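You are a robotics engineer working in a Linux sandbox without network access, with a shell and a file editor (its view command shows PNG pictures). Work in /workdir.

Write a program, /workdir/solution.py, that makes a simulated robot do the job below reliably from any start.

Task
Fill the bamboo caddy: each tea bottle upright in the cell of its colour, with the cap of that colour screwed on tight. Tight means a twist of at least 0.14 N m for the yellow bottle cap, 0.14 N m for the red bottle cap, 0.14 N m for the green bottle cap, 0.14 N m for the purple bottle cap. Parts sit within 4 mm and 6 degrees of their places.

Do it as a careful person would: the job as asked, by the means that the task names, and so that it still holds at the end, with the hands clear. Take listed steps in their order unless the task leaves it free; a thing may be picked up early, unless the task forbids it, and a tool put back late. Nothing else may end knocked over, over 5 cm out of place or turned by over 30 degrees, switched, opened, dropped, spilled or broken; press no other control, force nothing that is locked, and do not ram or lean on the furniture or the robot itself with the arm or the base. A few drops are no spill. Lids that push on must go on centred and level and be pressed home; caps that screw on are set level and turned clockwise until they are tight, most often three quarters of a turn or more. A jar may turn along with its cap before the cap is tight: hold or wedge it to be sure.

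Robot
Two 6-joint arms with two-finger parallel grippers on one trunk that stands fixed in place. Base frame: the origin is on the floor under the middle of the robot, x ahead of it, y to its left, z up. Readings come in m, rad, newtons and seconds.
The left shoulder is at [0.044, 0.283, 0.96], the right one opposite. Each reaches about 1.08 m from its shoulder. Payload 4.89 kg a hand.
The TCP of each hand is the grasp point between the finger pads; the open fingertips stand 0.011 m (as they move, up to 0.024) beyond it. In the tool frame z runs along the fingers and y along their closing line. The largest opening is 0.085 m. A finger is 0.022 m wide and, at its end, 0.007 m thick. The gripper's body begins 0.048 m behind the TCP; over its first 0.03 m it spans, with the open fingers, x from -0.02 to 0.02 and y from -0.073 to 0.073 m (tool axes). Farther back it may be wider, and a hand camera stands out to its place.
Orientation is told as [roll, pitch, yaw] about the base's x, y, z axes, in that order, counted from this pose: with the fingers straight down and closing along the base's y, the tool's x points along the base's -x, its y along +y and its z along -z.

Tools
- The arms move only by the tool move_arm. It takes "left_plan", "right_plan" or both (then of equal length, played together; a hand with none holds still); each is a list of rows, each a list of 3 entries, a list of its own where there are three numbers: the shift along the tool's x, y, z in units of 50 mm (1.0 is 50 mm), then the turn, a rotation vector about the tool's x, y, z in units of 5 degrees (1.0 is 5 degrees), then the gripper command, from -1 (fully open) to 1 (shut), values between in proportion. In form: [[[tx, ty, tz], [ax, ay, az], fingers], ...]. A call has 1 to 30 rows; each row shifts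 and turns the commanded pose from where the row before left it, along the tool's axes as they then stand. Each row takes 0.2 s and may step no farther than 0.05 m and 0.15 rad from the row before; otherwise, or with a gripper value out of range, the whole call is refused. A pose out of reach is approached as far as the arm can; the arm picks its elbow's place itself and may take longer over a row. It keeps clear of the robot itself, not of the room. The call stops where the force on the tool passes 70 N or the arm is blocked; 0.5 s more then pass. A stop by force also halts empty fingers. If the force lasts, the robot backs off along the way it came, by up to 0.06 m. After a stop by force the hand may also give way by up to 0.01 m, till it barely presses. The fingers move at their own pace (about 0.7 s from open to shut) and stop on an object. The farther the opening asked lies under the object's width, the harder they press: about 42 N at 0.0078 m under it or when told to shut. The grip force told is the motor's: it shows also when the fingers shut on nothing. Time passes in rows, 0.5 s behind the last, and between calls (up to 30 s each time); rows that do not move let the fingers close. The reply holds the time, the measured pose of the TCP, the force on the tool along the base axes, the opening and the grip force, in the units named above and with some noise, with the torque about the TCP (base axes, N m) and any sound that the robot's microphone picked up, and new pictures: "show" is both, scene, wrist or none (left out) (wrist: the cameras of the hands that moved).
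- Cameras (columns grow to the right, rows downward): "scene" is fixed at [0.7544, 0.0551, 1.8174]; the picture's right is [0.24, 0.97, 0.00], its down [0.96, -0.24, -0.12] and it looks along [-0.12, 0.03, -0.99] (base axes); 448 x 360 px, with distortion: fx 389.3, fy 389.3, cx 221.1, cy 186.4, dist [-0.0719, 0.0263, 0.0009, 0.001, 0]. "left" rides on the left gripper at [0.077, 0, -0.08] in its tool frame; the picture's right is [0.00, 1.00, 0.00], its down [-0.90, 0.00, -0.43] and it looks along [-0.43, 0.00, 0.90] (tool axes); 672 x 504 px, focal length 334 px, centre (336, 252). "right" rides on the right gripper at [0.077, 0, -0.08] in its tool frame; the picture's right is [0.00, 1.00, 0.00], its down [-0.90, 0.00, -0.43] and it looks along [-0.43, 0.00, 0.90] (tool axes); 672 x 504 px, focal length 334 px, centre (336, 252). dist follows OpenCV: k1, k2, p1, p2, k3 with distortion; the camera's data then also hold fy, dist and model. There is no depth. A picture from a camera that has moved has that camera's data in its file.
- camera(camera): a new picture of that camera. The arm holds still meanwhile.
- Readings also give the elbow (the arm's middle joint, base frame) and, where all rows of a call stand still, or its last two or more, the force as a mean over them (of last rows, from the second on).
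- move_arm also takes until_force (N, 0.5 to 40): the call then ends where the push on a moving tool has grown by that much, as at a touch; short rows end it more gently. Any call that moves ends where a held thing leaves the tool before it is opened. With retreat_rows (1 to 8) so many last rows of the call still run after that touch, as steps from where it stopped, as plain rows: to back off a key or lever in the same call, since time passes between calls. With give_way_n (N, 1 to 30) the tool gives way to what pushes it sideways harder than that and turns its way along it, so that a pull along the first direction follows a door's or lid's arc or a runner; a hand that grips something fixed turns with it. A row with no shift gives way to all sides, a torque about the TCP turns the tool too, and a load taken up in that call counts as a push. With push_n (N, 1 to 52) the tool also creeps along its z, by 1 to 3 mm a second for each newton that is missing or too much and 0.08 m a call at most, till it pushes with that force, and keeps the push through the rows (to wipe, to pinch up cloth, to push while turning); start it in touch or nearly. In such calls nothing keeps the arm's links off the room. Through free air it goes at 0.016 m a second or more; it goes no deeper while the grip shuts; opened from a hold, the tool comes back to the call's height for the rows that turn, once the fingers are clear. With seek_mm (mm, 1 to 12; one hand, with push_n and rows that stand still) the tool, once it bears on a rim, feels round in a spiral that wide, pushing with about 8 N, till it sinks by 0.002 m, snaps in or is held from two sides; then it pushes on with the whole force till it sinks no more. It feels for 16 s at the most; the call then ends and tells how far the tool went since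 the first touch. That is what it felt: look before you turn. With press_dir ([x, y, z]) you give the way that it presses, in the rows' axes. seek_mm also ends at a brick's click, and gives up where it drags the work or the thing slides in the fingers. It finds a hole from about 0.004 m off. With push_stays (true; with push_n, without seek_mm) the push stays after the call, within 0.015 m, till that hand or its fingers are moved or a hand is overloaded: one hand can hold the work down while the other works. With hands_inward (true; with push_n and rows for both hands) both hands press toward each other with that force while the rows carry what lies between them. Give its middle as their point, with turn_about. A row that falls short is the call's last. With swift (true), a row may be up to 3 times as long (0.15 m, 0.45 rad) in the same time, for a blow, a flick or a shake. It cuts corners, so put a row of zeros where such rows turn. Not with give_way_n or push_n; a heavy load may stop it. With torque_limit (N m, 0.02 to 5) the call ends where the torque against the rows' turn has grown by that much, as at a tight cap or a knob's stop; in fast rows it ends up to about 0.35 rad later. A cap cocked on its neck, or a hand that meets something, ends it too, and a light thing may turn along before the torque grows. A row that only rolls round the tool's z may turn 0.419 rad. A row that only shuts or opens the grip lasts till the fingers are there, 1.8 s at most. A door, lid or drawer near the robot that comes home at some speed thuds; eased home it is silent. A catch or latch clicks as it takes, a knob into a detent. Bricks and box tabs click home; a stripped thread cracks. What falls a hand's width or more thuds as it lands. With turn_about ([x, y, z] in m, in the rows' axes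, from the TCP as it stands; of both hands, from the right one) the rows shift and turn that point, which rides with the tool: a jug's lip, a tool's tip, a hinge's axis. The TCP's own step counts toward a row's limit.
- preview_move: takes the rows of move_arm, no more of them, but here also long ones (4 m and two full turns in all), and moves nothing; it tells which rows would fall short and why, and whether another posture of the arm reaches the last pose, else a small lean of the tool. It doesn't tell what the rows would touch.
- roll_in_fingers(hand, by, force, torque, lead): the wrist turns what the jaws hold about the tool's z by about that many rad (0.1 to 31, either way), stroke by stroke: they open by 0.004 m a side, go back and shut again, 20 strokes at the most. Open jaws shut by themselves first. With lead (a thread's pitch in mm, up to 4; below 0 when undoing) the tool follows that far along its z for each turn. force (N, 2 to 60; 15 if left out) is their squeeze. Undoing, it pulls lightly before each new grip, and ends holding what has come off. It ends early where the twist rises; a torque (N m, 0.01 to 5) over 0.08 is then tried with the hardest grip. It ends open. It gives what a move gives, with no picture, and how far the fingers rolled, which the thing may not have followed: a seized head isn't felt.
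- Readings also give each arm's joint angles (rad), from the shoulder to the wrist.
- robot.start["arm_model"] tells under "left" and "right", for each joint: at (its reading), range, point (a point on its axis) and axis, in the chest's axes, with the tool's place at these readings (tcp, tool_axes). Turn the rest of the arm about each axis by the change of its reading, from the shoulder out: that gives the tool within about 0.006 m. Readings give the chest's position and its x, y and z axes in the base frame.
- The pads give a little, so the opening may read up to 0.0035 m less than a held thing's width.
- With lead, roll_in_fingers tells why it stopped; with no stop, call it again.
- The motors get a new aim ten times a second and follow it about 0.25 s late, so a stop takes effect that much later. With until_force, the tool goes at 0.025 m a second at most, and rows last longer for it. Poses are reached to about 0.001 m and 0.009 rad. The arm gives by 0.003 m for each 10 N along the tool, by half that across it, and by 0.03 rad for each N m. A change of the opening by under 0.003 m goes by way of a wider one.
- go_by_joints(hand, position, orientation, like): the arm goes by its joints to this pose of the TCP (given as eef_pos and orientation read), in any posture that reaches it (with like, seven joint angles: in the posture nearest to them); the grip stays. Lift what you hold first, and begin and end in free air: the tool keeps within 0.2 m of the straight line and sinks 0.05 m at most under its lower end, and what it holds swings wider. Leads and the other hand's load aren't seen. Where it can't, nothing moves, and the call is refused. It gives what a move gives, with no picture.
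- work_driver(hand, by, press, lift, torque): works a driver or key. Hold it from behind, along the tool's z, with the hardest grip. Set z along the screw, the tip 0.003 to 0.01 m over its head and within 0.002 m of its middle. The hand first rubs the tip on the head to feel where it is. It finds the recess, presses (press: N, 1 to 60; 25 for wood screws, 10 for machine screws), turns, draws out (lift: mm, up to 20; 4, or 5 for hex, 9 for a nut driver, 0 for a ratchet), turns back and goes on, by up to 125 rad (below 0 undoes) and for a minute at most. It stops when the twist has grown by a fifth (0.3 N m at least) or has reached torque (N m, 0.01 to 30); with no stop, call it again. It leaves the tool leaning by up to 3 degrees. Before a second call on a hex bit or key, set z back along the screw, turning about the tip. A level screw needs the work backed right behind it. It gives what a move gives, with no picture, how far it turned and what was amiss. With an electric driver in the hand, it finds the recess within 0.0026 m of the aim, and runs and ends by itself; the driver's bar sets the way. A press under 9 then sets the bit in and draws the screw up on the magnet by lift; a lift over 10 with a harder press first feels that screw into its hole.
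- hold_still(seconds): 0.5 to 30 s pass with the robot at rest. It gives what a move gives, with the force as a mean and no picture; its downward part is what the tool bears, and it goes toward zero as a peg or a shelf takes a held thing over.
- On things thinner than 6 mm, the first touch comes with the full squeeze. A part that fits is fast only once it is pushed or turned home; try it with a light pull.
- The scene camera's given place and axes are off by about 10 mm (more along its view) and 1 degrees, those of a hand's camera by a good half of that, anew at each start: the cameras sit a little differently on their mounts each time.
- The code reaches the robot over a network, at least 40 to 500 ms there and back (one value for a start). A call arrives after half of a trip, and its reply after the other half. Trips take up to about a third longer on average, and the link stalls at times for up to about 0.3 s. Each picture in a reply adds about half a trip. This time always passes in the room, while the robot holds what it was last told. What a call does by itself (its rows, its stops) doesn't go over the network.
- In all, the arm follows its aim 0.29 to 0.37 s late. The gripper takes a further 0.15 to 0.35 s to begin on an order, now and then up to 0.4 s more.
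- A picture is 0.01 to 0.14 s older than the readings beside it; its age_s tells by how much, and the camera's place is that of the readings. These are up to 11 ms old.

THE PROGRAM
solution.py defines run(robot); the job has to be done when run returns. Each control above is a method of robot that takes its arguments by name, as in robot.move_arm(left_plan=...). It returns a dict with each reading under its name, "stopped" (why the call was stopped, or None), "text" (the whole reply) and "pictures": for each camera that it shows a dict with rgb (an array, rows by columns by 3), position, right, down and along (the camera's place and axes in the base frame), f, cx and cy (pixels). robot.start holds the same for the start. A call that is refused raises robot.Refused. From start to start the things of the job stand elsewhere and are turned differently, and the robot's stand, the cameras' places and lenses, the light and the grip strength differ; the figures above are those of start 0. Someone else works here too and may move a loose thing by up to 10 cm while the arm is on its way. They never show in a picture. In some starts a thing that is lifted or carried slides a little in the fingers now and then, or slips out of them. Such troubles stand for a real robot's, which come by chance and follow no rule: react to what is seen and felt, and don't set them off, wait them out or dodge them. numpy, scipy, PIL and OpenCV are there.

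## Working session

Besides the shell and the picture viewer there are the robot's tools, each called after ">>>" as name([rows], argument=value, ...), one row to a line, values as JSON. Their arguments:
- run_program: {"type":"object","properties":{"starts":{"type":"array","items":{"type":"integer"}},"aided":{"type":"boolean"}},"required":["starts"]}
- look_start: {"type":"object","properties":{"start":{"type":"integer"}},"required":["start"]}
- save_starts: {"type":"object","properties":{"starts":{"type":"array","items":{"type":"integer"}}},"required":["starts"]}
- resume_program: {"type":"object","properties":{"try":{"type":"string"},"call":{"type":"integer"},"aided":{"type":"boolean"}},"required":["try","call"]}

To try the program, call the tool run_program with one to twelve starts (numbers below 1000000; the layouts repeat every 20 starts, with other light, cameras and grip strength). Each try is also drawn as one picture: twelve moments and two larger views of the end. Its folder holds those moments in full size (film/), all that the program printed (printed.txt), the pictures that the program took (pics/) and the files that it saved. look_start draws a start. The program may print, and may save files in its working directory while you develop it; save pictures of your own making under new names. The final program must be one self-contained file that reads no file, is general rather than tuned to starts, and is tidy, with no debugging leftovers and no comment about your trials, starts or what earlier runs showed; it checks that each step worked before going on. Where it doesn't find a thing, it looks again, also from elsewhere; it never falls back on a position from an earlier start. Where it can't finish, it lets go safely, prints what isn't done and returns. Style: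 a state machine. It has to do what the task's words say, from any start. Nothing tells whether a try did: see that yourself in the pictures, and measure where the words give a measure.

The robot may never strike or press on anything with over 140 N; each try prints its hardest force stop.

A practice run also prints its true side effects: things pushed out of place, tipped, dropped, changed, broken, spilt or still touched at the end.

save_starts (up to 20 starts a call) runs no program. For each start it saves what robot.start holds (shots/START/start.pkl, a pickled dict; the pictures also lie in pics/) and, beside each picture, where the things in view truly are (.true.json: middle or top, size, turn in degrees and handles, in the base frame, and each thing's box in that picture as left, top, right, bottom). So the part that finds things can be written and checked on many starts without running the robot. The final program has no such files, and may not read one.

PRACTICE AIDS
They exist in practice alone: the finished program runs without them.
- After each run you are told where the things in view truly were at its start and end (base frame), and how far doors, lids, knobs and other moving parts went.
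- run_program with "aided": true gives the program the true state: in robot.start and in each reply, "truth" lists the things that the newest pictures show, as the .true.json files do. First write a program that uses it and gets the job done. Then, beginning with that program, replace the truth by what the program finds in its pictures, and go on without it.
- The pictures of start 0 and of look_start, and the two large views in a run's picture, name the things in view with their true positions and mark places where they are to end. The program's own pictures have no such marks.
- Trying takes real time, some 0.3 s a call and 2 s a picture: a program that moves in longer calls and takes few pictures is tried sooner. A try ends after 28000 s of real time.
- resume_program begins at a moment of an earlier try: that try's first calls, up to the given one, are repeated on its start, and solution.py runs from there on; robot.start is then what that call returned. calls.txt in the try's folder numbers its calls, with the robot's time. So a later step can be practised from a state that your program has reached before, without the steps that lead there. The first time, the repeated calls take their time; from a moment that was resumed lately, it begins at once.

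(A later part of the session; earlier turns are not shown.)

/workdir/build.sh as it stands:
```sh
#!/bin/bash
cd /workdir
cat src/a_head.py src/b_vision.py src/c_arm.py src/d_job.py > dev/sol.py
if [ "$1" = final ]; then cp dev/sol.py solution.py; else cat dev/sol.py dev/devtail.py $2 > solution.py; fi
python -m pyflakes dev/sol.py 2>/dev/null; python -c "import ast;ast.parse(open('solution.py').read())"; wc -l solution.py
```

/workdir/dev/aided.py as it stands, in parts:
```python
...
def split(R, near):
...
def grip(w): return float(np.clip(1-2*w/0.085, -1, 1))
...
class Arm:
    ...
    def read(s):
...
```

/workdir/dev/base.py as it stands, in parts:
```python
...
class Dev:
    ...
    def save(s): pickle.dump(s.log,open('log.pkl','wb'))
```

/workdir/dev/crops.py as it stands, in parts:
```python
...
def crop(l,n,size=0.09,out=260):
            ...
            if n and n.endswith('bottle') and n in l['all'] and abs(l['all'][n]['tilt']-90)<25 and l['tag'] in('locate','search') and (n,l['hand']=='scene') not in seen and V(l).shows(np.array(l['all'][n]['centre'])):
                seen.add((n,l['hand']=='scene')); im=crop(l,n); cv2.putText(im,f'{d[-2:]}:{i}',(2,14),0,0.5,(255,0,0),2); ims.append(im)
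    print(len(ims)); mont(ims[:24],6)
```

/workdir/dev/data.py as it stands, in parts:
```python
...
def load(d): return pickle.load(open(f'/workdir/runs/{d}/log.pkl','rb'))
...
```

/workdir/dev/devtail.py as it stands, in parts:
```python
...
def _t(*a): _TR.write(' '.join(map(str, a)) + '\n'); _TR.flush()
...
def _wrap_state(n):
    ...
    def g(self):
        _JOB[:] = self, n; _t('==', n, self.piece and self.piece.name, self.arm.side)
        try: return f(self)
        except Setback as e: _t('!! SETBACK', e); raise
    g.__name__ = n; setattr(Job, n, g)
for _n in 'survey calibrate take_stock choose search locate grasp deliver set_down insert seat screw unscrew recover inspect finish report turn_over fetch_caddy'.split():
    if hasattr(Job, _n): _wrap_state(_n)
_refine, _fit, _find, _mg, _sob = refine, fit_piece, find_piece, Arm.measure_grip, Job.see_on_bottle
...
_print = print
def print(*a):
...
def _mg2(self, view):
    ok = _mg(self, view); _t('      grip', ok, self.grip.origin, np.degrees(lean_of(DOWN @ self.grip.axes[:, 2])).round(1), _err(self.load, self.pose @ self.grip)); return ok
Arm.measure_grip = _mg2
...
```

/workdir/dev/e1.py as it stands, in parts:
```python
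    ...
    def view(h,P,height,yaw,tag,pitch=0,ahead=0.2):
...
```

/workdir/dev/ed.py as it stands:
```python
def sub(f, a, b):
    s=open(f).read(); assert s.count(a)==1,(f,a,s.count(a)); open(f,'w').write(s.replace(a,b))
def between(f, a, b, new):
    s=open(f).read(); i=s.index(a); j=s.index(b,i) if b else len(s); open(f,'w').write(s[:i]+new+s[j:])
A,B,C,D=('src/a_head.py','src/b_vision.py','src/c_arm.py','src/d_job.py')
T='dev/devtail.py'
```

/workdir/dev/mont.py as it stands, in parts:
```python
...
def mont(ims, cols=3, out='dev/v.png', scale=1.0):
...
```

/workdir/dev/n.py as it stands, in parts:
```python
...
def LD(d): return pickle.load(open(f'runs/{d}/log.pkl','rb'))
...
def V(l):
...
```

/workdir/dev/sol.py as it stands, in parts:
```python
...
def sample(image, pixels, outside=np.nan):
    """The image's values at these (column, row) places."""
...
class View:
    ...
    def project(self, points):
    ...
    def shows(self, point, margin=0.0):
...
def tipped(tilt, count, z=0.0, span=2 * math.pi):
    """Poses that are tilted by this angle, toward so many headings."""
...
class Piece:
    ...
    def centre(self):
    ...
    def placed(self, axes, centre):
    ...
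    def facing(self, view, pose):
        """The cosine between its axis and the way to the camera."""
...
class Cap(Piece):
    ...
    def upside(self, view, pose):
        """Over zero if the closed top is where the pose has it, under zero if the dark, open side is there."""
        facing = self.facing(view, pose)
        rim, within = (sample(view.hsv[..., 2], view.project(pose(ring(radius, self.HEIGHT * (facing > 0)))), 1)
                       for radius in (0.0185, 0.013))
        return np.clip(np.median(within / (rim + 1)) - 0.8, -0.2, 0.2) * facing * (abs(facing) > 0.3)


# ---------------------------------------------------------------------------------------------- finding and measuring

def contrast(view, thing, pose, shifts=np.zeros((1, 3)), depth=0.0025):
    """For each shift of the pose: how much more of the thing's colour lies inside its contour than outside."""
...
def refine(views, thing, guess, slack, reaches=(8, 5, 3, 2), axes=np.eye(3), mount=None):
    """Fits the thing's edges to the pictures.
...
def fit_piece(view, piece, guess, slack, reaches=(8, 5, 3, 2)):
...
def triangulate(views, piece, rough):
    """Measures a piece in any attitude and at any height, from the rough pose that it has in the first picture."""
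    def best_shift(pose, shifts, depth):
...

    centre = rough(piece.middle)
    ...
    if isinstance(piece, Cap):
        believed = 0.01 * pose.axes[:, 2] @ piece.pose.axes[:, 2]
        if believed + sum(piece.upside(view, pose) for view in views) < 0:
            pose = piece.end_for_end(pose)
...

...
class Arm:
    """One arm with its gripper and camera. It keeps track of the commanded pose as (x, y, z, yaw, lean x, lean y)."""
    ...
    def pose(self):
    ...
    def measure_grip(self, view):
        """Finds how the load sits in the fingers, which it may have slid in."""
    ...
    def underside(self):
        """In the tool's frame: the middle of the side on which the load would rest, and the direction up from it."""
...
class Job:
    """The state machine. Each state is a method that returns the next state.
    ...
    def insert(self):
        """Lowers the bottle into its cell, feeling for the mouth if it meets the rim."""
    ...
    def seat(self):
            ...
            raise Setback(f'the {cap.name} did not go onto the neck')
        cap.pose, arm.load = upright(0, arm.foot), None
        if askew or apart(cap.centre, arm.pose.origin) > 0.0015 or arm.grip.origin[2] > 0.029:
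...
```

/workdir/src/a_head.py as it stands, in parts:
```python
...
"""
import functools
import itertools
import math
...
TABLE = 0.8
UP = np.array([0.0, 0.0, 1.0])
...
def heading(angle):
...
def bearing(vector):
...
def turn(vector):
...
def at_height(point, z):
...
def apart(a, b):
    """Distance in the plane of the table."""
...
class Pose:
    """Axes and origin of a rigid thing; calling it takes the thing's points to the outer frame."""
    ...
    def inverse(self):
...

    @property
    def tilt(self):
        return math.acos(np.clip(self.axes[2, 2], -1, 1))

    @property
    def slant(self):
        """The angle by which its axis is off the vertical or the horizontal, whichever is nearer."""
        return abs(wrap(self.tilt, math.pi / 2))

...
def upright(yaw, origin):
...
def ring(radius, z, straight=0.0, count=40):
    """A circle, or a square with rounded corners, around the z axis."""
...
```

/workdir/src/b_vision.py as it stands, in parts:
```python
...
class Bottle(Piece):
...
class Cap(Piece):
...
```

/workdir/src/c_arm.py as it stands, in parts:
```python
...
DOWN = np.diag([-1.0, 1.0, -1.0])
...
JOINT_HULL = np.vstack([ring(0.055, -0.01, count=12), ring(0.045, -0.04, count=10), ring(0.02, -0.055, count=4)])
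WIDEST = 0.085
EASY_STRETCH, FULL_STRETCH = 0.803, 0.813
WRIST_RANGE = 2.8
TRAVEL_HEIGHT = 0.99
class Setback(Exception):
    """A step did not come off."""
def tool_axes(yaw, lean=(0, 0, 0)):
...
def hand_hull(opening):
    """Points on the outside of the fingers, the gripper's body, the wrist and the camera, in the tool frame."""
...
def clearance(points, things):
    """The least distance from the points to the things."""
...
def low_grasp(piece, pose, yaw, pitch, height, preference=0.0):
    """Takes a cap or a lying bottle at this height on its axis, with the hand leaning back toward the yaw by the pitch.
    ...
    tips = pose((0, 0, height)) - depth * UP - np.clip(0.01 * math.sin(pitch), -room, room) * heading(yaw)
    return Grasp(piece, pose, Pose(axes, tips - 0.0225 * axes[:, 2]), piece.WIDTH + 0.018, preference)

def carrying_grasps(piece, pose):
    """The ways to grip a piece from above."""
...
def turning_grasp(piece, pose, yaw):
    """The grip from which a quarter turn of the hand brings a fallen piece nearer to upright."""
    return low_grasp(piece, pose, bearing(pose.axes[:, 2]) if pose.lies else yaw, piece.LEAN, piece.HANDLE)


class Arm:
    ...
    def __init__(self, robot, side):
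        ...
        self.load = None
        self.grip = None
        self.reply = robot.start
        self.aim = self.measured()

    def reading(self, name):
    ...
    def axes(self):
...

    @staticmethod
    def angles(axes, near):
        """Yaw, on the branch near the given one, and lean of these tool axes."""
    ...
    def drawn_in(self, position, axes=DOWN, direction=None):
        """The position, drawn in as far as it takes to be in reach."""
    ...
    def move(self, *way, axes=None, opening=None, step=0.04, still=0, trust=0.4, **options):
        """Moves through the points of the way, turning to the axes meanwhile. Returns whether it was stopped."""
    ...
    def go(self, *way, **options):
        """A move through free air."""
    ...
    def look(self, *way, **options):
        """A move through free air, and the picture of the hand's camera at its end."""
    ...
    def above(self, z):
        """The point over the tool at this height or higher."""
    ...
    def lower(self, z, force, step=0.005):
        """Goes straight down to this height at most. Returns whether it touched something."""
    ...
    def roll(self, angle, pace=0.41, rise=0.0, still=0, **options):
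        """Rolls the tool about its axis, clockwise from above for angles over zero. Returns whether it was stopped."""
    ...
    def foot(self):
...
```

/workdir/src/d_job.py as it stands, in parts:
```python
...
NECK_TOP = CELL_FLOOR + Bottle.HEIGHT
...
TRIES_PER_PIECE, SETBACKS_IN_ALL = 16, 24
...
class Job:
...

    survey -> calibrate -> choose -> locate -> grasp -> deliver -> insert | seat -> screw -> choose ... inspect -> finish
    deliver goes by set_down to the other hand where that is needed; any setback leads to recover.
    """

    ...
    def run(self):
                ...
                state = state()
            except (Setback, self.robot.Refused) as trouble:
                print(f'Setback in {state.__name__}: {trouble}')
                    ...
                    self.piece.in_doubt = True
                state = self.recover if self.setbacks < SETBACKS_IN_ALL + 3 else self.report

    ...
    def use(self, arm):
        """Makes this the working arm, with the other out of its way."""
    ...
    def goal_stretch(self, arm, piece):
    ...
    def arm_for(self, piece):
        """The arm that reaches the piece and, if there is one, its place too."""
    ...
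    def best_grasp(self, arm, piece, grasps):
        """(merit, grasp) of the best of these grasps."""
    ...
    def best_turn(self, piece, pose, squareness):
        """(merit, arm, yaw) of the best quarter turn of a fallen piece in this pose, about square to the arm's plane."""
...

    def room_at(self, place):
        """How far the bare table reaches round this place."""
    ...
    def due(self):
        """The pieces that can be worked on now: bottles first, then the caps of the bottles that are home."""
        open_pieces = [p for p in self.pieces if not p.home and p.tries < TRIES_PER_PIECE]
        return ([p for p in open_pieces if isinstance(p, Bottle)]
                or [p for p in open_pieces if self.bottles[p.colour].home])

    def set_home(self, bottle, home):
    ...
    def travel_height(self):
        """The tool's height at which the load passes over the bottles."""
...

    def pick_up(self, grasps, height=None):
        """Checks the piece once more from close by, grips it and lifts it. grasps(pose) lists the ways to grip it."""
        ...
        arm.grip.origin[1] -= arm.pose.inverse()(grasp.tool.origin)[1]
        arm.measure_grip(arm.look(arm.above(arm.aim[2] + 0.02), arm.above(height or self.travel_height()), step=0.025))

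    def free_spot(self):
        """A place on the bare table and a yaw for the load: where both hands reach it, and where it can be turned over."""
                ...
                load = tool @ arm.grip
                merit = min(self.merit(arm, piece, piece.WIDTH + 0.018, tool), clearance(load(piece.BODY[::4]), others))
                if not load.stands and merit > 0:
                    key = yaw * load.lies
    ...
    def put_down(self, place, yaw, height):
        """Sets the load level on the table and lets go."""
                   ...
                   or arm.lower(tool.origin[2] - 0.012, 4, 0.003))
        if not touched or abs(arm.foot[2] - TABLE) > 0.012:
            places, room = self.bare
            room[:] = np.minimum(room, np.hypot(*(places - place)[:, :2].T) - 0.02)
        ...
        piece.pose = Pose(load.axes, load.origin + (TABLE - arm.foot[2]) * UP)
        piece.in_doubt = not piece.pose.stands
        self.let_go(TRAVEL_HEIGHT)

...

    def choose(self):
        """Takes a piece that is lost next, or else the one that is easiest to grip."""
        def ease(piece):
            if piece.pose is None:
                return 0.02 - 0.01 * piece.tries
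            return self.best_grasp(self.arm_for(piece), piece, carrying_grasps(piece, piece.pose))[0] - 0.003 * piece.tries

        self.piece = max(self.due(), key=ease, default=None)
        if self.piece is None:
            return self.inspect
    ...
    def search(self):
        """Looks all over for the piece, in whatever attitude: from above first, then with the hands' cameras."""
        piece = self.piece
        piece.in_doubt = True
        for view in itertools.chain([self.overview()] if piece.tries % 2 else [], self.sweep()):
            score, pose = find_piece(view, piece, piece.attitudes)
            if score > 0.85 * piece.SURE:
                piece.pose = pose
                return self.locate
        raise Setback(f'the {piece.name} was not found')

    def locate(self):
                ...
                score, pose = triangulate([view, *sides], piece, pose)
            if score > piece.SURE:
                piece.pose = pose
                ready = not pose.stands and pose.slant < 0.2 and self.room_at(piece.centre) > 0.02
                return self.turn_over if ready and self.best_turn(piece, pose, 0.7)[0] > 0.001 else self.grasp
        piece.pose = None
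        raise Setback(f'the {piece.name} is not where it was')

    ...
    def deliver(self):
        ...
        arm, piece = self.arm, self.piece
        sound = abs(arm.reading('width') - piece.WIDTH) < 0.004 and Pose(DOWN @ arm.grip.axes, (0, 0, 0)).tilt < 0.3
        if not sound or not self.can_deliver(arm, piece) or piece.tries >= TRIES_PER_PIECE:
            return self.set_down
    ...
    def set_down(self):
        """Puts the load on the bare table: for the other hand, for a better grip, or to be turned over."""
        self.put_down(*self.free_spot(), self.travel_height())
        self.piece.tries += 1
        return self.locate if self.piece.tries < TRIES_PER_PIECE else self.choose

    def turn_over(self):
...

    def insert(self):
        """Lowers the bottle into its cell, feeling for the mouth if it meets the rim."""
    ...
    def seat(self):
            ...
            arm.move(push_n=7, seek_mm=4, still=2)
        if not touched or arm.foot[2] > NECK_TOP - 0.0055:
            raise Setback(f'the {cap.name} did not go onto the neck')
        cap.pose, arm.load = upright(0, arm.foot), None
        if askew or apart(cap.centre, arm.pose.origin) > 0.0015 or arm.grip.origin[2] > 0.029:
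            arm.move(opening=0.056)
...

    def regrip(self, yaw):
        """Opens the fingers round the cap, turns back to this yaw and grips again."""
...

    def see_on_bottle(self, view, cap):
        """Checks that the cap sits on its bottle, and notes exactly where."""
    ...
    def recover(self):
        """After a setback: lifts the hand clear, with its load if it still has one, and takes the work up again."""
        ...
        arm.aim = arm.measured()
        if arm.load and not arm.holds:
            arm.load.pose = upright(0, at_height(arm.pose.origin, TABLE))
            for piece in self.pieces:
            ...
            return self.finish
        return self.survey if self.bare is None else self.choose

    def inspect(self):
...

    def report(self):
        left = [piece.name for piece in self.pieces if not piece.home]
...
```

View /workdir/dev/v.png

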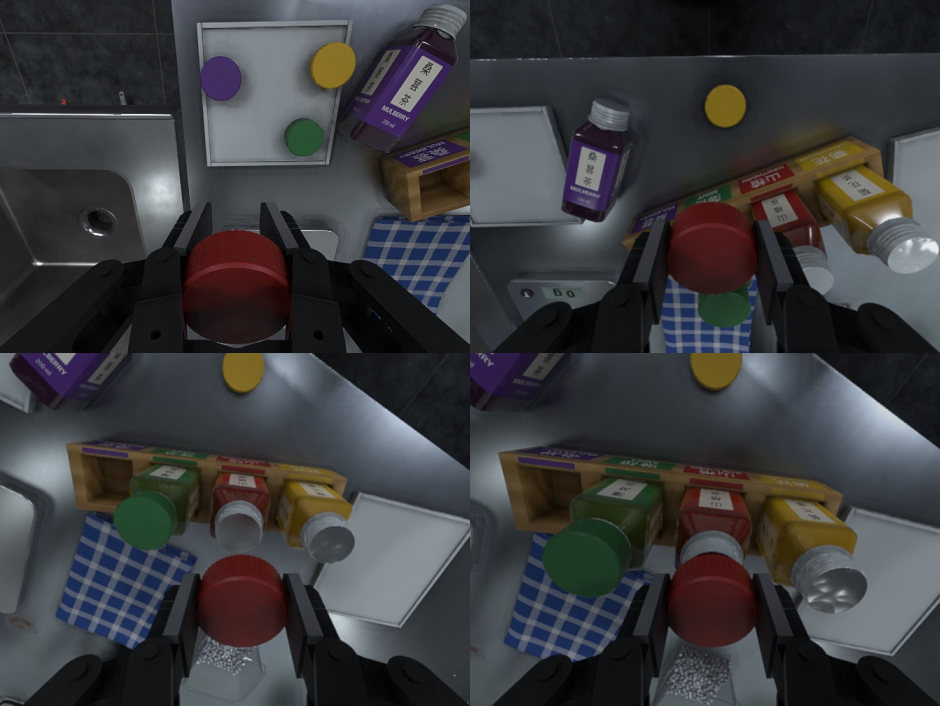

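```bash
cd /workdir && mkdir -p dev/v015 && cp src/*.py dev/v015/ && PYTHONPATH=dev:$PYTHONPATH python - <<'E'
from ed import *
between(C,"    def measure_grip(self, view):","    def underside(self):",'''    def measure_grip(self, view):
        """Finds how the load sits in the fingers, in which it may have slid or swung."""
        tool, piece, best = self.pose, self.load, (0.0, None)
        pads = np.array([0, 0, 0.015])
        slides = [(0, 0, (5, 3, 2)), (0, 0, (20, 12, 6, 3, 2))]
        slides += [(z, a, (12, 6, 3, 2)) for z in (0, 0.005, 0.011, 0.02) for a in (0, 0.07, -0.07, 0.17, -0.17)]
        slides += [(z, a, (20, 12, 6, 3, 2)) for z in (0, -0.012, -0.024, -0.034, -0.042)
                   for a in (0, 0.3, -0.3, 0.65, -0.65, 1.1, -1.1)]
        for z, angle, reaches in slides:
            swing = turn((0, angle, 0))
            guess = tool @ Pose(swing, pads - swing @ pads + z * UP) @ self.grip
            pose, (share,) = refine([view], piece, guess, (0.004, 0.0015, 0.004, 0.06, 0.15, 0.05), reaches, tool.axes)
            if share > best[0] + 0.02:
                best = (share, pose)
            if share > 0.72:
                break
        self.grip_seen = best[0] > 0.45
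        self.dbg = best[0], z, angle
        if self.grip_seen:
            self.grip = tool.inverse() @ best[1]

''')
E
./build.sh dev; cat > dev/t3.py <<'E'
from n import *
import time
class R: pass
out=[]
for d in sorted(sum((glob.glob(f'runs/{a}*') for a in sys.argv[1:]),[])):
    L=LD(d[5:])
    for i,l in enumerate(L):
        n=l['held']
        if not n or l['hand']=='scene' or n not in l['all']: continue
        if d[5:8]=='014' and n.endswith('bottle'): continue
        r=R(); r.start=l['r']; a=Arm(r,l['hand']); a.load=piece(n); a.grip=Pose(*l['grip'])
        if not a.holds: continue
        t0=time.time(); a.measure_grip(V(l)); p=a.pose@a.grip; t=l['all'][n]
        e=(p(a.load.middle)-t['centre'])*1000; dt=math.degrees(p.tilt)-t['tilt']
        out.append((n.endswith('cap'),a.dbg[0],np.abs(e).max(),dt))
        if a.dbg[0]<0.6 or np.abs(e).max()>2.5 or abs(dt)>4: print(d[5:],i,l['tag'],n,np.array(a.dbg),e,round(dt),t['tilt'],round(time.time()-t0,1))
o=np.array(out)
for k in (0,1): print(k,(o[:,0]==k).sum(),np.percentile(o[o[:,0]==k,1],[0,1,5,25,50,75]))
E
cd /workdir && time python dev/t3.py 013 014 015
```

```text
1470 solution.py
013_start41 23 insert hawthorn tea bottle [ 0.58 -0.04 -1.1 ] [-0.29  0.13  0.74] 0 0 2.0
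013_start50 86 grasp green bottle cap [0.74 0.   0.  ] [-1.46 -0.51  2.13] -179 180 0.1
013_start50 87 seat green bottle cap [0.8 0.  0. ] [-0.81 -0.5   2.21] -179 180 0.1
013_start50 88 seat green bottle cap [0.74 0.   0.  ] [-0.57 -1.18  1.77] -179 180 0.1
013_start50 89 seat green bottle cap [0.78 0.   0.  ] [-0.09 -1.32  2.13] -178 180 0.1
013_start50 90 seat green bottle cap [0.77 0.   0.  ] [-0.25 -1.19  2.37] -179 180 0.1
013_start50 91 seat green bottle cap [0.81 0.   0.  ] [-0.49 -0.7   2.23] -177 179 0.1
013_start50 92 seat green bottle cap [0.76 0.   0.  ] [-0.53 -0.96  1.93] -178 180 0.1
013_start50 93 seat green bottle cap [0.77 0.   0.  ] [-0.57 -1.07  1.52] -178 180 0.1
013_start50 94 seat green bottle cap [0.74 0.   0.  ] [ 0.02 -0.25  2.38] -178 180 0.1
013_start50 95 seat green bottle cap [0.81 0.   0.  ] [-0.53 -1.35  1.76] -179 180 0.1
013_start50 96 seat green bottle cap [0.72 0.   0.  ] [-0.94 -0.96  2.2 ] -179 180 0.1
013_start50 97 set_down green bottle cap [0.71 0.   0.  ] [-1.16 -0.03  1.98] -178 179 0.2
013_start55 14 insert mint tea bottle [ 0.57 -0.04 -1.1 ] [-0.17  0.15 -0.14] 0 9 1.9
013_start55 16 insert mint tea bottle [ 0.57 -0.04 -1.1 ] [-0.22  0.31 -0.23] 0 0 1.9
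013_start55 23 insert hawthorn tea bottle [ 0.58 -0.04 -1.1 ] [ 0.54 -0.46  0.87] 0 0 1.7
013_start59 23 insert mint tea bottle [ 0.57 -0.04 -1.1 ] [0.02 0.38 0.66] 0 0 1.5
014_start61 89 seat green bottle cap [ 0.73  0.   -0.17] [-1.36 -2.5   1.27] -9 39 0.2
014_start61 104 turn_over purple bottle cap [0.81 0.   0.  ] [0.16 0.39 1.  ] -4 180 0.1
014_start67 74 turn_over purple bottle cap [ 0.72  0.01 -0.17] [ 0.2  -3.56 -3.46] -15 180 0.3
014_start67 107 turn_over red bottle cap [0.79 0.   0.  ] [ 0.34  0.21 -0.45] -6 180 0.1
014_start67 108 turn_over red bottle cap [0.73 0.   0.07] [-0.12 -0.19  0.29] 14 84 0.2
014_start67 116 grasp red bottle cap [ 0.66 -0.04 -1.1 ] [ 1.22  0.1  -1.25] 5 0 1.2
014_start70 104 set_down purple bottle cap [ 0.56 -0.04 -1.1 ] [-0.32 -0.63  3.04] -1 180 1.2
014_start73 105 set_down yellow bottle cap [ 0.76  0.   -0.65] [-0.2  -0.1  -1.26] -5 43 0.6
014_start76 80 grasp green bottle cap [ 0.64 -0.04 -1.1 ] [-1.3  -1.32  3.07] -1 179 1.2
014_start76 84 turn_over green bottle cap [0.74 0.   0.17] [0.19 0.14 0.14] -5 180 0.2
014_start78 86 grasp yellow bottle cap [ 0.6  -0.04 -1.1 ] [-0.73  1.32  3.02] 15 37 0.9
014_start78 87 seat yellow bottle cap [ 0.61 -0.04 -1.1 ] [ 2.59 -1.85  0.87] -20 37 0.9
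015_start81 36 insert mint tea bottle [ 0.58 -0.04 -1.1 ] [ 0.23  0.72 -0.05] 0 9 2.0
015_start81 38 insert mint tea bottle [ 0.5  -0.04 -1.1 ] [-0.42  0.02 -0.27] 0 0 1.7
015_start83 115 turn_over red bottle cap [0.82 0.   0.  ] [ 0.66 -0.39  1.31] -179 179 0.1
015_start83 129 turn_over red bottle cap [0.85 0.   0.  ] [ 1.06 -1.08  1.05] -178 178 0.1
015_start83 143 turn_over red bottle cap [0.79 0.   0.  ] [ 0.77 -0.4   0.82] -178 178 0.1
015_start84 20 insert mint tea bottle [ 0.59 -0.04 -1.1 ] [0.39 0.17 0.02] 0 9 2.2
015_start84 72 turn_over yellow bottle cap [ 0.7  -0.04 -1.1 ] [1.56 1.08 0.68] -5 92 1.0
015_start84 92 turn_over purple bottle cap [ 0.65 -0.04 -1.1 ] [ 0.31  0.31 -0.41] 6 86 1.1
015_start90 72 insert mint tea bottle [ 0.58 -0.04 -1.1 ] [-0.28  0.07 -0.25] 0 0 2.2
015_start90 122 grasp red bottle cap [ 0.59 -0.04 -1.1 ] [0.35 0.2  0.51] 1 0 1.4
015_start90 138 turn_over purple bottle cap [0.79 0.   0.  ] [0.32 1.   0.18] -168 173 0.1
015_start90 145 turn_over purple bottle cap [ 0.71 -0.04 -1.1 ] [-0.93  0.04  0.34] 4 89 1.4
015_start90 152 turn_over purple bottle cap [0.76 0.   0.  ] [1.05 1.17 1.33] -177 178 0.1
015_start90 159 turn_over purple bottle cap [ 0.71 -0.04 -1.1 ] [-0.04 -0.5   0.04] 5 86 1.4
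015_start90 166 grasp purple bottle cap [ 0.59 -0.04 -1.1 ] [0.88 0.96 1.21] 1 90 1.5
015_start96 69 seat purple bottle cap [ 0.46 -0.04 -1.1 ] [ 0.71  1.12 -1.95] -6 12 0.9
015_start96 70 seat purple bottle cap [ 0.44 -0.04 -1.1 ] [ -0.82   0.61 -44.16] -12 12 1.3
015_start96 78 set_down green bottle cap [ 0.57 -0.04 -1.1 ] [ 0.17 -0.13  0.43] 1 0 1.2
015_start97 195 turn_over red bottle cap [0.92 0.   0.  ] [-0.1   0.34  0.91] -5 180 0.1
015_start98 147 insert mint tea bottle [ 0.56 -0.04 -1.1 ] [-0.22 -0.04  0.12] 0 0 2.2
0 288 [0.5  0.57 0.61 0.74 0.77 0.79]
1 341 [0.44 0.58 0.66 0.77 0.84 0.88]
real	3m6.089s
user	3m1.958s
sys	0m3.157s
```

```bash
cd /workdir && grep -n "tri red cap\|^== .* red cap" runs/015_start83/trace.txt | sed -e 's/  */ /g' | cut -c1-130 | head -40; cat > dev/t4.py <<'E'
from crops import *
ims=[]
for d in sorted(glob.glob('runs/01[45]*')):
    L=LD(d[5:])
    for i,l in enumerate(L):
        n=l['piece']
        if n and n.endswith('cap') and l['tag']=='locate' and n in l['all'] and abs(l['all'][n]['tilt']-90)<10 and l['all'][n]['centre'][2]>0.8:
            im=crop(l,n,0.035,130); cv2.putText(im,f'{d[-2:]}:{i}',(2,12),0,0.4,(255,255,255),1); ims.append(im)
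print(len(ims)); mont(ims[:120],12)
E
python dev/t4.py
```

```text
411:== locate red cap left
419:== grasp red cap right
434:== recover red cap right
437:== choose red cap right
588:== locate red cap left
598: tri red cap 0.96 at [ 0.6164 -0.0176 0.8103] tilt 179.0 err [0.4 0.4 1.3] true tilt 180 yaw 175.0
599:== turn_over red cap right
618:== locate red cap right
627: tri red cap 1.0 at [ 0.6184 -0.0183 0.8208] tilt 90.2 brg -90 err [ 0.4 -0.3 -0.2] true tilt 90 yaw -180.0
628:== turn_over red cap right
646:== locate red cap right
655: tri red cap 0.95 at [ 0.6191 -0.0191 0.8099] tilt 179.2 err [ 0.1 -0.1 0.9] true tilt 180 yaw 164.0
656:== turn_over red cap right
674:== locate red cap right
683: tri red cap 1.0 at [ 0.6221 -0.0196 0.8206] tilt 90.1 brg -90 err [ 0.1 -0.6 -0.4] true tilt 90 yaw -180.0
684:== turn_over red cap right
702:== locate red cap right
711: tri red cap 0.95 at [ 0.6223 -0.0198 0.8105] tilt 179.3 err [0.3 0.2 1.5] true tilt 180 yaw 151.0
712:== turn_over red cap right
731:== locate red cap right
740: tri red cap 1.0 at [ 0.6277 -0.0206 0.8208] tilt 90.1 brg -90 err [-0.3 -0.6 -0.2] true tilt 90 yaw 180.0
741:== turn_over red cap right
760:== locate red cap right
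769: tri red cap 0.94 at [ 0.6271 -0.0196 0.8098] tilt 179.1 err [0.1 0.4 0.8] true tilt 180 yaw 134.0
770:== turn_over red cap right
790:== locate red cap right
799: tri red cap 0.96 at [ 0.6229 -0.0186 0.8212] tilt 90.1 brg -91 err [-0.1 0.4 0.2] true tilt 90 yaw 179.0
800:== turn_over red cap right
821:== locate red cap right
826:== grasp red cap right
837:== deliver red cap right
838:== seat red cap right
851:== screw red cap right
871:== choose red cap right
60
```

View /workdir/dev/v.png

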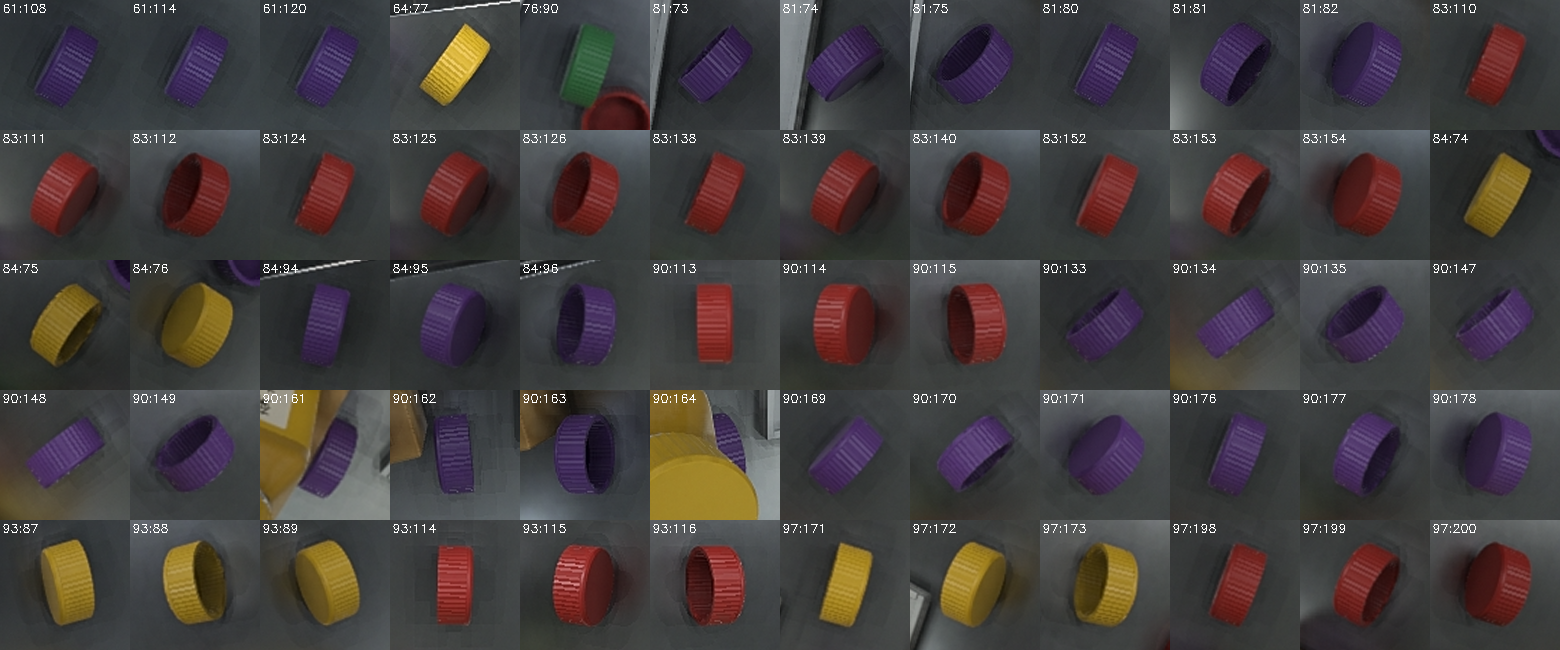

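```bash
cd /workdir && cat > dev/t5.py <<'E'
from n import *
OPEN={(81,75),(81,81),(83,112),(83,126),(83,140),(83,153),(84,75),(84,96),(90,115),(90,135),(90,149),(90,163),(90,170),(90,177),(93,88),(93,116),(97,173),(97,199),(90,133),(90,147),(81,73)}
rows=[]
for d in sorted(glob.glob('runs/01[345]*')):
    L=LD(d[5:]); s=int(d.split('start')[1])
    for i,l in enumerate(L):
        n=l['piece']
        if not(n and n.endswith('cap') and l['tag']=='locate' and n in l['all'] and l['all'][n]['centre'][2]>0.8): continue
        t=l['all'][n]; p=piece(n); v=V(l); c=np.array(t['centre'])
        if not v.shows(c,0.03): continue
        edge=abs(t['tilt']-90)<25
        if edge and d[5:8]!='015': continue
        gs=[p.placed(a.axes,c) for a in (tipped(math.pi/2,24,0,math.pi) if edge else p.RESTS+p.PROPS[:8]*(t['tilt']%180>8))]
        sc,pose=max((fit_piece(v,p,g,(0.001,0.001,0.001,0.1,0.1,0.1)) for g in gs),key=first)
        f=p.facing(v,pose)
        if sc<0.6 or abs(f)<0.2: continue
        op=((s,i) in OPEN) if edge else t['tilt']>90
        z=p.HEIGHT*(f>0); val=v.hsv[...,2]
        R={r:sample(val,v.project(pose(ring(r,z))),1) for r in (0.004,0.007,0.010,0.013,0.015,0.0185)}
        disc=np.concatenate([R[r] for r in (0.007,0.010,0.013,0.015)])
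        rows.append((op,edge,abs(f),np.median(R[0.013]/(R[0.0185]+1)),np.percentile(disc,15)/np.median(R[0.0185]),np.percentile(R[0.013]/(R[0.0185]+1),20),np.percentile(disc,10)/np.percentile(disc,60),s,i))
o=np.array(rows,float); np.save('dev/up.npy',o)
for e in (0,1):
  for op in (0,1):
    m=(o[:,0]==op)&(o[:,1]==e); print('edge',e,'open',op,m.sum())
    for k in (2,3,4,5,6): print('   ',k,np.percentile(o[m,k],[0,5,50,95,100]))
E
python dev/t5.py
```

```text
edge 0 open 0 116
    2 [0.68 0.9  0.99 0.99 0.99]
    3 [1.   1.   1.03 1.05 1.13]
    4 [0.87 0.99 1.02 1.05 1.13]
    5 [0.98 0.98 0.99 1.01 1.03]
    6 [0.62 0.96 0.98 0.99 0.99]
edge 0 open 1 85
    2 [0.79 0.89 0.96 0.99 0.99]
    3 [0.46 0.47 0.55 0.62 0.97]
    4 [0.34 0.36 0.45 0.54 0.61]
    5 [0.32 0.34 0.45 0.55 0.6 ]
    6 [0.45 0.54 0.65 0.76 0.79]
edge 1 open 0 15
    2 [0.24 0.27 0.4  0.45 0.45]
    3 [0.95 0.96 1.   1.06 1.07]
    4 [0.87 0.87 0.89 0.97 1.  ]
    5 [0.78 0.8  0.84 0.92 0.99]
    6 [0.81 0.82 0.83 0.86 0.88]
edge 1 open 1 17
    2 [0.26 0.28 0.38 0.44 0.44]
    3 [0.73 0.73 0.84 0.92 0.94]
    4 [0.6  0.62 0.74 0.82 0.82]
    5 [0.52 0.57 0.67 0.74 0.81]
    6 [0.73 0.73 0.77 0.89 0.91]
```

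```bash
cd /workdir && PYTHONPATH=dev:$PYTHONPATH python - <<'E'
from ed import *
between(B,"        rim, within = (sample(view.hsv","# ---------------------------------------------------------------------------------------------- finding",'''        rim, *within = (sample(view.hsv[..., 2], view.project(pose(ring(radius, self.HEIGHT * (facing > 0)))), 1)
                        for radius in (0.0185, 0.015, 0.013, 0.010, 0.007))
        return np.clip(np.percentile(within, 15) / (np.median(rim) + 1) - 0.82, -0.2, 0.2) * facing * (abs(facing) > 0.2)


''')
sub(B,"believed = 0.01 * pose","believed = 0.05 * pose")
sub(C,'''            if share > best[0] + 0.02:''','''            self.con = contrast(view, piece, pose)[0]
            share *= min(self.con / 0.4, 1.0)
            if share > best[0] + 0.02:
                self.dbg2 = self.con, z, angle''')
sub(C,"self.dbg = best[0], z, angle","self.dbg = best[0], *self.dbg2")
E
./build.sh dev; sed -i 's/out.append((n.endswith(.cap.),a.dbg\[0\],np.abs(e).max(),dt))/out.append((n.endswith("cap"),a.dbg[0],a.dbg[1],dt))/; s/if a.dbg\[0\]<0.6 or np.abs(e).max()>2.5 or abs(dt)>4:/if a.dbg[0]<0.55 or np.abs(e).max()>2.5 or 170>abs(dt)>6:/; s/np.percentile(o\[o\[:,0\]==k,1\],\[0,1,5,25,50,75\]))/np.percentile(o[o[:,0]==k,1:3],[0,1,5,25,50,75],axis=0).T)/' dev/t3.py; time python dev/t3.py 013 014 015
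```

```text
1473 solution.py
014_start61 89 seat green bottle cap [ 0.73  0.98  0.   -0.17] [-1.36 -2.5   1.27] -9 39 0.3
014_start67 74 turn_over purple bottle cap [ 0.72  0.59  0.01 -0.17] [ 0.2  -3.56 -3.46] -15 180 0.3
014_start67 107 turn_over red bottle cap [0.79 0.92 0.   0.  ] [ 0.34  0.21 -0.45] -6 180 0.1
014_start67 108 turn_over red bottle cap [0.73 0.98 0.   0.07] [-0.12 -0.19  0.29] 14 84 0.2
014_start70 104 set_down purple bottle cap [0.56 0.93 0.   0.  ] [-0.32 -0.63  3.04] -1 180 1.3
014_start76 80 grasp green bottle cap [0.64 0.99 0.   0.  ] [-1.3  -1.32  3.07] -1 179 0.8
014_start78 86 grasp yellow bottle cap [ 0.6   0.86  0.   -0.65] [-0.73  1.32  3.02] 15 37 1.0
014_start78 87 seat yellow bottle cap [ 0.61  0.6   0.   -0.3 ] [ 2.59 -1.85  0.87] -20 37 0.8
015_start81 38 insert mint tea bottle [0.5 0.7 0.  0. ] [-0.42  0.02 -0.27] 0 0 1.3
015_start90 138 turn_over purple bottle cap [0.79 0.99 0.   0.  ] [0.32 1.   0.18] -168 173 0.1
015_start96 69 seat purple bottle cap [ 0.46  0.61 -0.04  0.  ] [ 0.71  1.12 -1.95] -6 12 0.7
015_start96 70 seat purple bottle cap [ 0.44  0.59 -0.04  0.  ] [ -0.82   0.61 -44.16] -12 12 0.7
0 288 [[0.5  0.57 0.61 0.74 0.77 0.79]
 [0.4  0.52 0.63 0.75 0.81 0.85]]
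1 341 [[0.44 0.58 0.66 0.77 0.84 0.88]
 [0.44 0.6  0.73 0.85 0.9  0.95]]
real	2m38.468s
user	2m36.441s
sys	0m2.324s
```

```bash
cd /workdir && PYTHONPATH=dev:$PYTHONPATH python - <<'E'
from ed import *
sub(C,'''            self.con = contrast(view, piece, pose)[0]
            share *= min(self.con / 0.4, 1.0)
''','')
sub(C,"                self.dbg2 = self.con, z, angle\n","")
sub(C,"        self.dbg = best[0], *self.dbg2\n","")
sub(C,"self.grip_seen = best[0] > 0.45","self.grip_seen = best[0] > 0.42")
sub(C,"        self.grip = None\n","        self.grip = None\n        self.grip_seen = False\n")
sub(C,'''    @staticmethod
    def angles(''','''    @property
    def holds_well(self):
        """Whether the load was seen upright between the pads, with its foot out in front."""
        return (self.grip_seen and abs(self.reading('width') - self.load.WIDTH) < 0.004
                and Pose(DOWN @ self.grip.axes, (0, 0, 0)).tilt < 0.25 and self.grip.origin[2] > FINGERTIP - 0.007)

    @staticmethod
    def angles(''')
sub(C,"WIDEST = 0.085\n","WIDEST, FINGERTIP = 0.085, 0.0225\n")
sub(C,"tips - 0.0225 * axes[:, 2]","tips - FINGERTIP * axes[:, 2]")
sub(C,'''    return low_grasp(piece, pose, bearing(pose.axes[:, 2]) if pose.lies else yaw, piece.LEAN, piece.HANDLE)
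''','''    if pose.lies:
        return low_grasp(piece, pose, bearing(pose.axes[:, 2]), piece.LEAN + pose.tilt - math.pi / 2, piece.HANDLE)
    return low_grasp(piece, pose, yaw, piece.LEAN + pose.axes[:, 2] @ heading(yaw), piece.HANDLE)
''')
E
python - <<'E'
import sys; sys.path.insert(0,'dev')
exec(open('src/a_head.py').read()+open('src/b_vision.py').read()+open('src/c_arm.py').read())
for p in (Bottle('red'),Cap('red')):
  for tilt in (80,90,100)+((170,180) if isinstance(p,Cap) else ()):
    for yaw in ((0.3,) if tilt<135 else (0.3,0.3+math.pi)):
      pose=p.placed(turn(0.3*UP)@turn((0,math.radians(tilt),0)),np.array([0.6,0,0.825]))
      g=turning_grasp(p,pose,yaw); grip=g.tool.inverse()@pose
      print(p.name,tilt,yaw,round(math.degrees(Pose(DOWN@grip.axes,(0,0,0)).tilt),1), round(g.tool(hand_hull(0.066))[:,2].min(),4))
E
```

```text
red bottle 80 0.3 39.6 0.813
red bottle 90 0.3 39.6 0.8082
red bottle 100 0.3 39.6 0.8036
red cap 80 0.3 35.0 0.8111
red cap 90 0.3 35.0 0.8116
red cap 100 0.3 35.0 0.8096
red cap 170 0.3 105.0 0.8188
red cap 170 3.441592653589793 144.9 0.8202
red cap 180 0.3 125.0 0.8229
red cap 180 3.441592653589793 125.0 0.8229
```

```bash
cd /workdir && PYTHONPATH=dev:$PYTHONPATH python - <<'E'
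from ed import *
sub(C,"piece.LEAN + pose.axes[:, 2] @ heading(yaw)","piece.LEAN - pose.axes[:, 2] @ heading(yaw)")
sub(C,".tilt < 0.25 and self.grip",".tilt < 0.28 and self.grip")

sub(D,'''    survey -> calibrate -> choose -> locate -> grasp -> deliver -> insert | seat -> screw -> choose ... inspect -> finish
    deliver goes by set_down to the other hand where that is needed; any setback leads to recover.
''','''    survey -> calibrate -> take_stock -> choose
    choose -> (search) -> locate -> grasp -> deliver -> insert | seat -> screw -> choose
    choose -> inspect -> finish -> report, once nothing is left to do
    set_down passes a piece to the other hand or frees it from a poor grip, turn_over rights a fallen one,
    unscrew takes off a cap that sits badly. Any setback leads to recover, too many of them to abandon.
''')
sub(D,'''            except (Setback, self.robot.Refused) as trouble:''','''            except Exception as trouble:''')
sub(D,"state = self.recover if self.setbacks < SETBACKS_IN_ALL + 3 else self.report","state = self.recover if self.setbacks < SETBACKS_IN_ALL + 3 else self.abandon")

sub(D,'''        """The pieces that can be worked on now: bottles first, then the caps of the bottles that are home."""
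        open_pieces = [p for p in self.pieces if not p.home and p.tries < TRIES_PER_PIECE]
        return ([p for p in open_pieces if isinstance(p, Bottle)]
                or [p for p in open_pieces if self.bottles[p.colour].home])
''','''        """The pieces that can be worked on now: the bottles, and the caps of the bottles that are home."""
        return [piece for piece in self.pieces if not piece.home and piece.tries < TRIES_PER_PIECE
                and (isinstance(piece, Bottle) or self.bottles[piece.colour].home)]
''')
between(D,"    def choose(self):","        self.piece = max(self.due()",'''    def choose(self):
        """Takes up a piece that is lost, or else the easiest: bottles before caps, standing ones before fallen ones."""
        def ease(piece):
            if piece.pose is None:
                return 0.05 - 0.012 * piece.tries
            merit, _ = self.best_grasp(self.arm_for(piece), piece, carrying_grasps(piece, piece.pose))
            return max(merit, -0.03) + 0.03 * isinstance(piece, Bottle) + 0.01 * piece.pose.stands - 0.003 * piece.tries

''')
sub(D,'''                return self.locate
        raise Setback(f'the {piece.name} was not found')''','''                return self.locate
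        piece.tries += 2
        raise Setback(f'the {piece.name} was not found')''')
sub(D,'''            if score > piece.SURE:
                piece.pose = pose
                ready = not pose.stands and pose.slant < 0.2 and self.room_at(piece.centre) > 0.02
                return self.turn_over if ready and self.best_turn(piece, pose, 0.7)[0] > 0.001 else self.grasp
''','''            if score > piece.SURE:
                has_fallen, piece.pose = piece.pose.stands and not pose.stands, pose
                if self.on_its_bottle(piece):
                    return self.unscrew
                return self.turn_over if self.can_turn(piece) else self.choose if has_fallen else self.grasp
''')
sub(D,'''    def room_at(self, place):''','''    def can_turn(self, piece):
        """Whether the piece has fallen and can be turned over on the spot."""
        pose = piece.pose
        return (not pose.stands and pose.slant < 0.2 and self.room_at(piece.centre) > 0.02
                and self.best_turn(piece, pose, 0.7)[0] > 0.001)

    def on_its_bottle(self, piece):
        bottle = self.bottles[piece.colour]
        return (bottle.home and piece.pose.tilt < 0.35 and apart(piece.centre, bottle.centre) < 0.008
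                and piece.centre[2] > NECK_TOP - 0.02)

    def room_at(self, place):''')
sub(D,'''                merit = min(self.merit(arm, piece, piece.WIDTH + 0.018, tool), clearance(load(piece.BODY[::4]), others))
''','''                merit = min(self.merit(arm, piece, piece.WIDTH + 0.018, tool), clearance(load(piece.BODY[::4]), others),
                            *(self.room_at(load(part * piece.middle)) - piece.WIDTH / 2 for part in (0.3, 1.3)))
''')
sub(D,'''        if not touched or abs(arm.foot[2] - TABLE) > 0.012:
''','''        lowest = min(arm.foot[2], arm.pose((0, 0, FINGERTIP))[2])
        if not touched or abs(lowest - TABLE) > 0.012:
''')
sub(D,"        piece.in_doubt = not piece.pose.stands\n","        piece.in_doubt = not (piece.pose.stands and arm.holds_well)\n")
sub(D,'''        sound = abs(arm.reading('width') - piece.WIDTH) < 0.004 and Pose(DOWN @ arm.grip.axes, (0, 0, 0)).tilt < 0.3
        if not sound or not self.can_deliver''','''        if not arm.holds_well or not self.can_deliver''')
sub(D,'''        self.put_down(*self.free_spot(), self.travel_height())
        self.piece.tries += 1
        return self.locate if self.piece.tries < TRIES_PER_PIECE else self.choose
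''','''        piece = self.piece
        self.put_down(*self.free_spot(), self.travel_height())
        piece.tries += 1
        return self.locate if piece.tries < TRIES_PER_PIECE and (piece.pose.stands or self.can_turn(piece)) else self.choose
''')
sub(D,'''    def pick_up(self, grasps, height=None):''','''    def check_load(self, view):
        self.arm.measure_grip(view)
        if not self.arm.holds_well:
            raise Setback(f'the {self.piece.name} has shifted in the fingers')

    def pick_up(self, grasps, height=None):''')
s=open(D).read(); i=s.index("    def insert(self):"); j=s.index("    def regrip(self")
s=s[:i]+s[i:j].replace("arm.measure_grip(","self.check_load(")+s[j:]; open(D,'w').write(s)
sub(D,'''        if not touched or arm.foot[2] > NECK_TOP - 0.0055:
            raise Setback(f'the {cap.name} did not go onto the neck')
''','''        self.check_load(arm.look())
        if not touched or arm.foot[2] > NECK_TOP - 0.0055:
            raise Setback(f'the {cap.name} did not go onto the neck')
''')
sub(D,"or arm.grip.origin[2] > 0.029:","or not 0.022 < arm.grip.origin[2] < 0.029:")
sub(D,'''    def see_on_bottle(self, view, cap):''','''    def unscrew(self):
        """Turns a cap that does not sit right off its bottle, so that it can be set on anew."""
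        cap = self.piece
        arm = self.use(min(self.arms, key=lambda arm: self.goal_stretch(arm, cap)))
        azimuth = arm.azimuth(cap.centre)
        tool = Pose(tool_axes(azimuth), at_height(self.bottles[cap.colour].centre, cap.centre[2] + 0.0175))
        arm.go(arm.above(TRAVEL_HEIGHT), arm.drawn_in(at_height(tool.origin, TRAVEL_HEIGHT)), axes=tool.axes, opening=0.058)
        if arm.move(tool.origin, step=0.005, until_force=6):
            raise Setback(f'the hand met something on its way down to the {cap.name}')
        for _ in range(3):
            self.regrip(azimuth - WRIST_RANGE)
            arm.roll(-2 * WRIST_RANGE, 0.3, push_n=2)
        arm.load, arm.grip = cap, Pose(DOWN, (0, 0, 0.0265))
        arm.measure_grip(arm.look(arm.above(TRAVEL_HEIGHT), step=0.01))
        return self.deliver

    def see_on_bottle(self, view, cap):''')
sub(D,'''        if arm.load and not arm.holds:
''','''        slipped = arm.load and not arm.holds
        if slipped:
''')
sub(D,'''        return self.survey if self.bare is None else self.choose
''','''        if self.bare is None:
            return self.survey
        return self.locate if slipped and self.piece.tries < TRIES_PER_PIECE else self.choose
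''')
sub(D,'''    def report(self):''','''    def abandon(self):
        """Lowers what the hand still holds until it rests on something, lets go and draws back."""
        arm = self.arm
        load, arm.load = arm.load, None
        with contextlib.suppress(Exception):
            if load and arm.lower(TABLE, 4):
                arm.move(opening=load.WIDTH + 0.017)
            arm.move(arm.above(TRAVEL_HEIGHT + 0.03), step=0.02)
        return self.report

    def report(self):''')
sub(A,"import functools\n","import contextlib\nimport functools\n")
sub(T,"ok = _mg(self, view); _t('      grip', ok,","ok = _mg(self, view); _t('      grip', self.grip_seen,")
sub(T,"        except Setback as e: _t('!! SETBACK', e); raise","        except Setback as e: _t('!! SETBACK', e); raise\n        except Exception as e: _t('!! ERROR', _tb.format_exc()); _print('ERROR', _tb.format_exc()[-400:]); raise")
sub(T,"turn_over fetch_caddy","turn_over abandon")
E
./build.sh dev; grep -n "def regrip" -A10 src/d_job.py; grep -n "def roll" -A9 src/c_arm.py
```

```text
1533 solution.py
469:    def regrip(self, yaw):
470-        """Opens the fingers round the cap, turns back to this yaw and grips again."""
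471-        arm = self.arm
472-        arm.move(opening=0.056)
473-        arm.roll(arm.aim[3] - yaw, rise=0.0015)
474-        arm.move(opening=0.0)
475-        if abs(arm.reading('width') - Cap.WIDTH) > 0.004:
476-            raise Setback(f'the fingers did not close on the {self.piece.name}')
477-
478-    def screw(self):
479-        """Turns the cap down stroke by stroke, and the last bit in small steps while reading the twist."""
247:    def roll(self, angle, pace=0.41, rise=0.0, still=0, **options):
248-        """Rolls the tool about its axis, clockwise from above for angles over zero. Returns whether it was stopped."""
249-        count = max(1, math.ceil(abs(angle) / pace))
250-        rows = [self.row(shift=(0, 0, -rise))] * bool(rise) + [self.row(spin=(0, 0, angle / count))] * count
251-        stopped = self.send(rows + [self.row()] * still, **options)
252-        self.aim = self.measured()
253-        return stopped
254-
255-    def park(self):
256-        if np.linalg.norm(self.aim[:3] - self.parking) > 0.02:
```

```bash
cd /workdir && PYTHONPATH=dev:$PYTHONPATH python - <<'E'
from ed import *
sub(D,"cap.pose, arm.load = upright(0, arm.foot), None","cap.pose, cap.in_doubt, arm.load = upright(0, arm.foot), True, None")
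E
cat > dev/x_cap.py <<'E'
# test rig: breaks off the screwing, to exercise the unscrewing
_S = Job.screw; _cnt = [0]
def _screw(self):
    _cnt[0] += 1
    if _cnt[0] == 1:
        _S(self); self.piece.home = False
        raise Setback('TEST TIGHT')
    if _cnt[0] == 3:
        self.arm.roll(3.0, 0.35, push_n=5)
        raise Setback('TEST HALF')
    return _S(self)
_screw.__name__ = 'screw'; Job.screw = _screw
E
cat dev/x_drop.py dev/x_cap.py > dev/x_both.py; ./build.sh dev dev/x_both.py
```

```text
1568 solution.py
```

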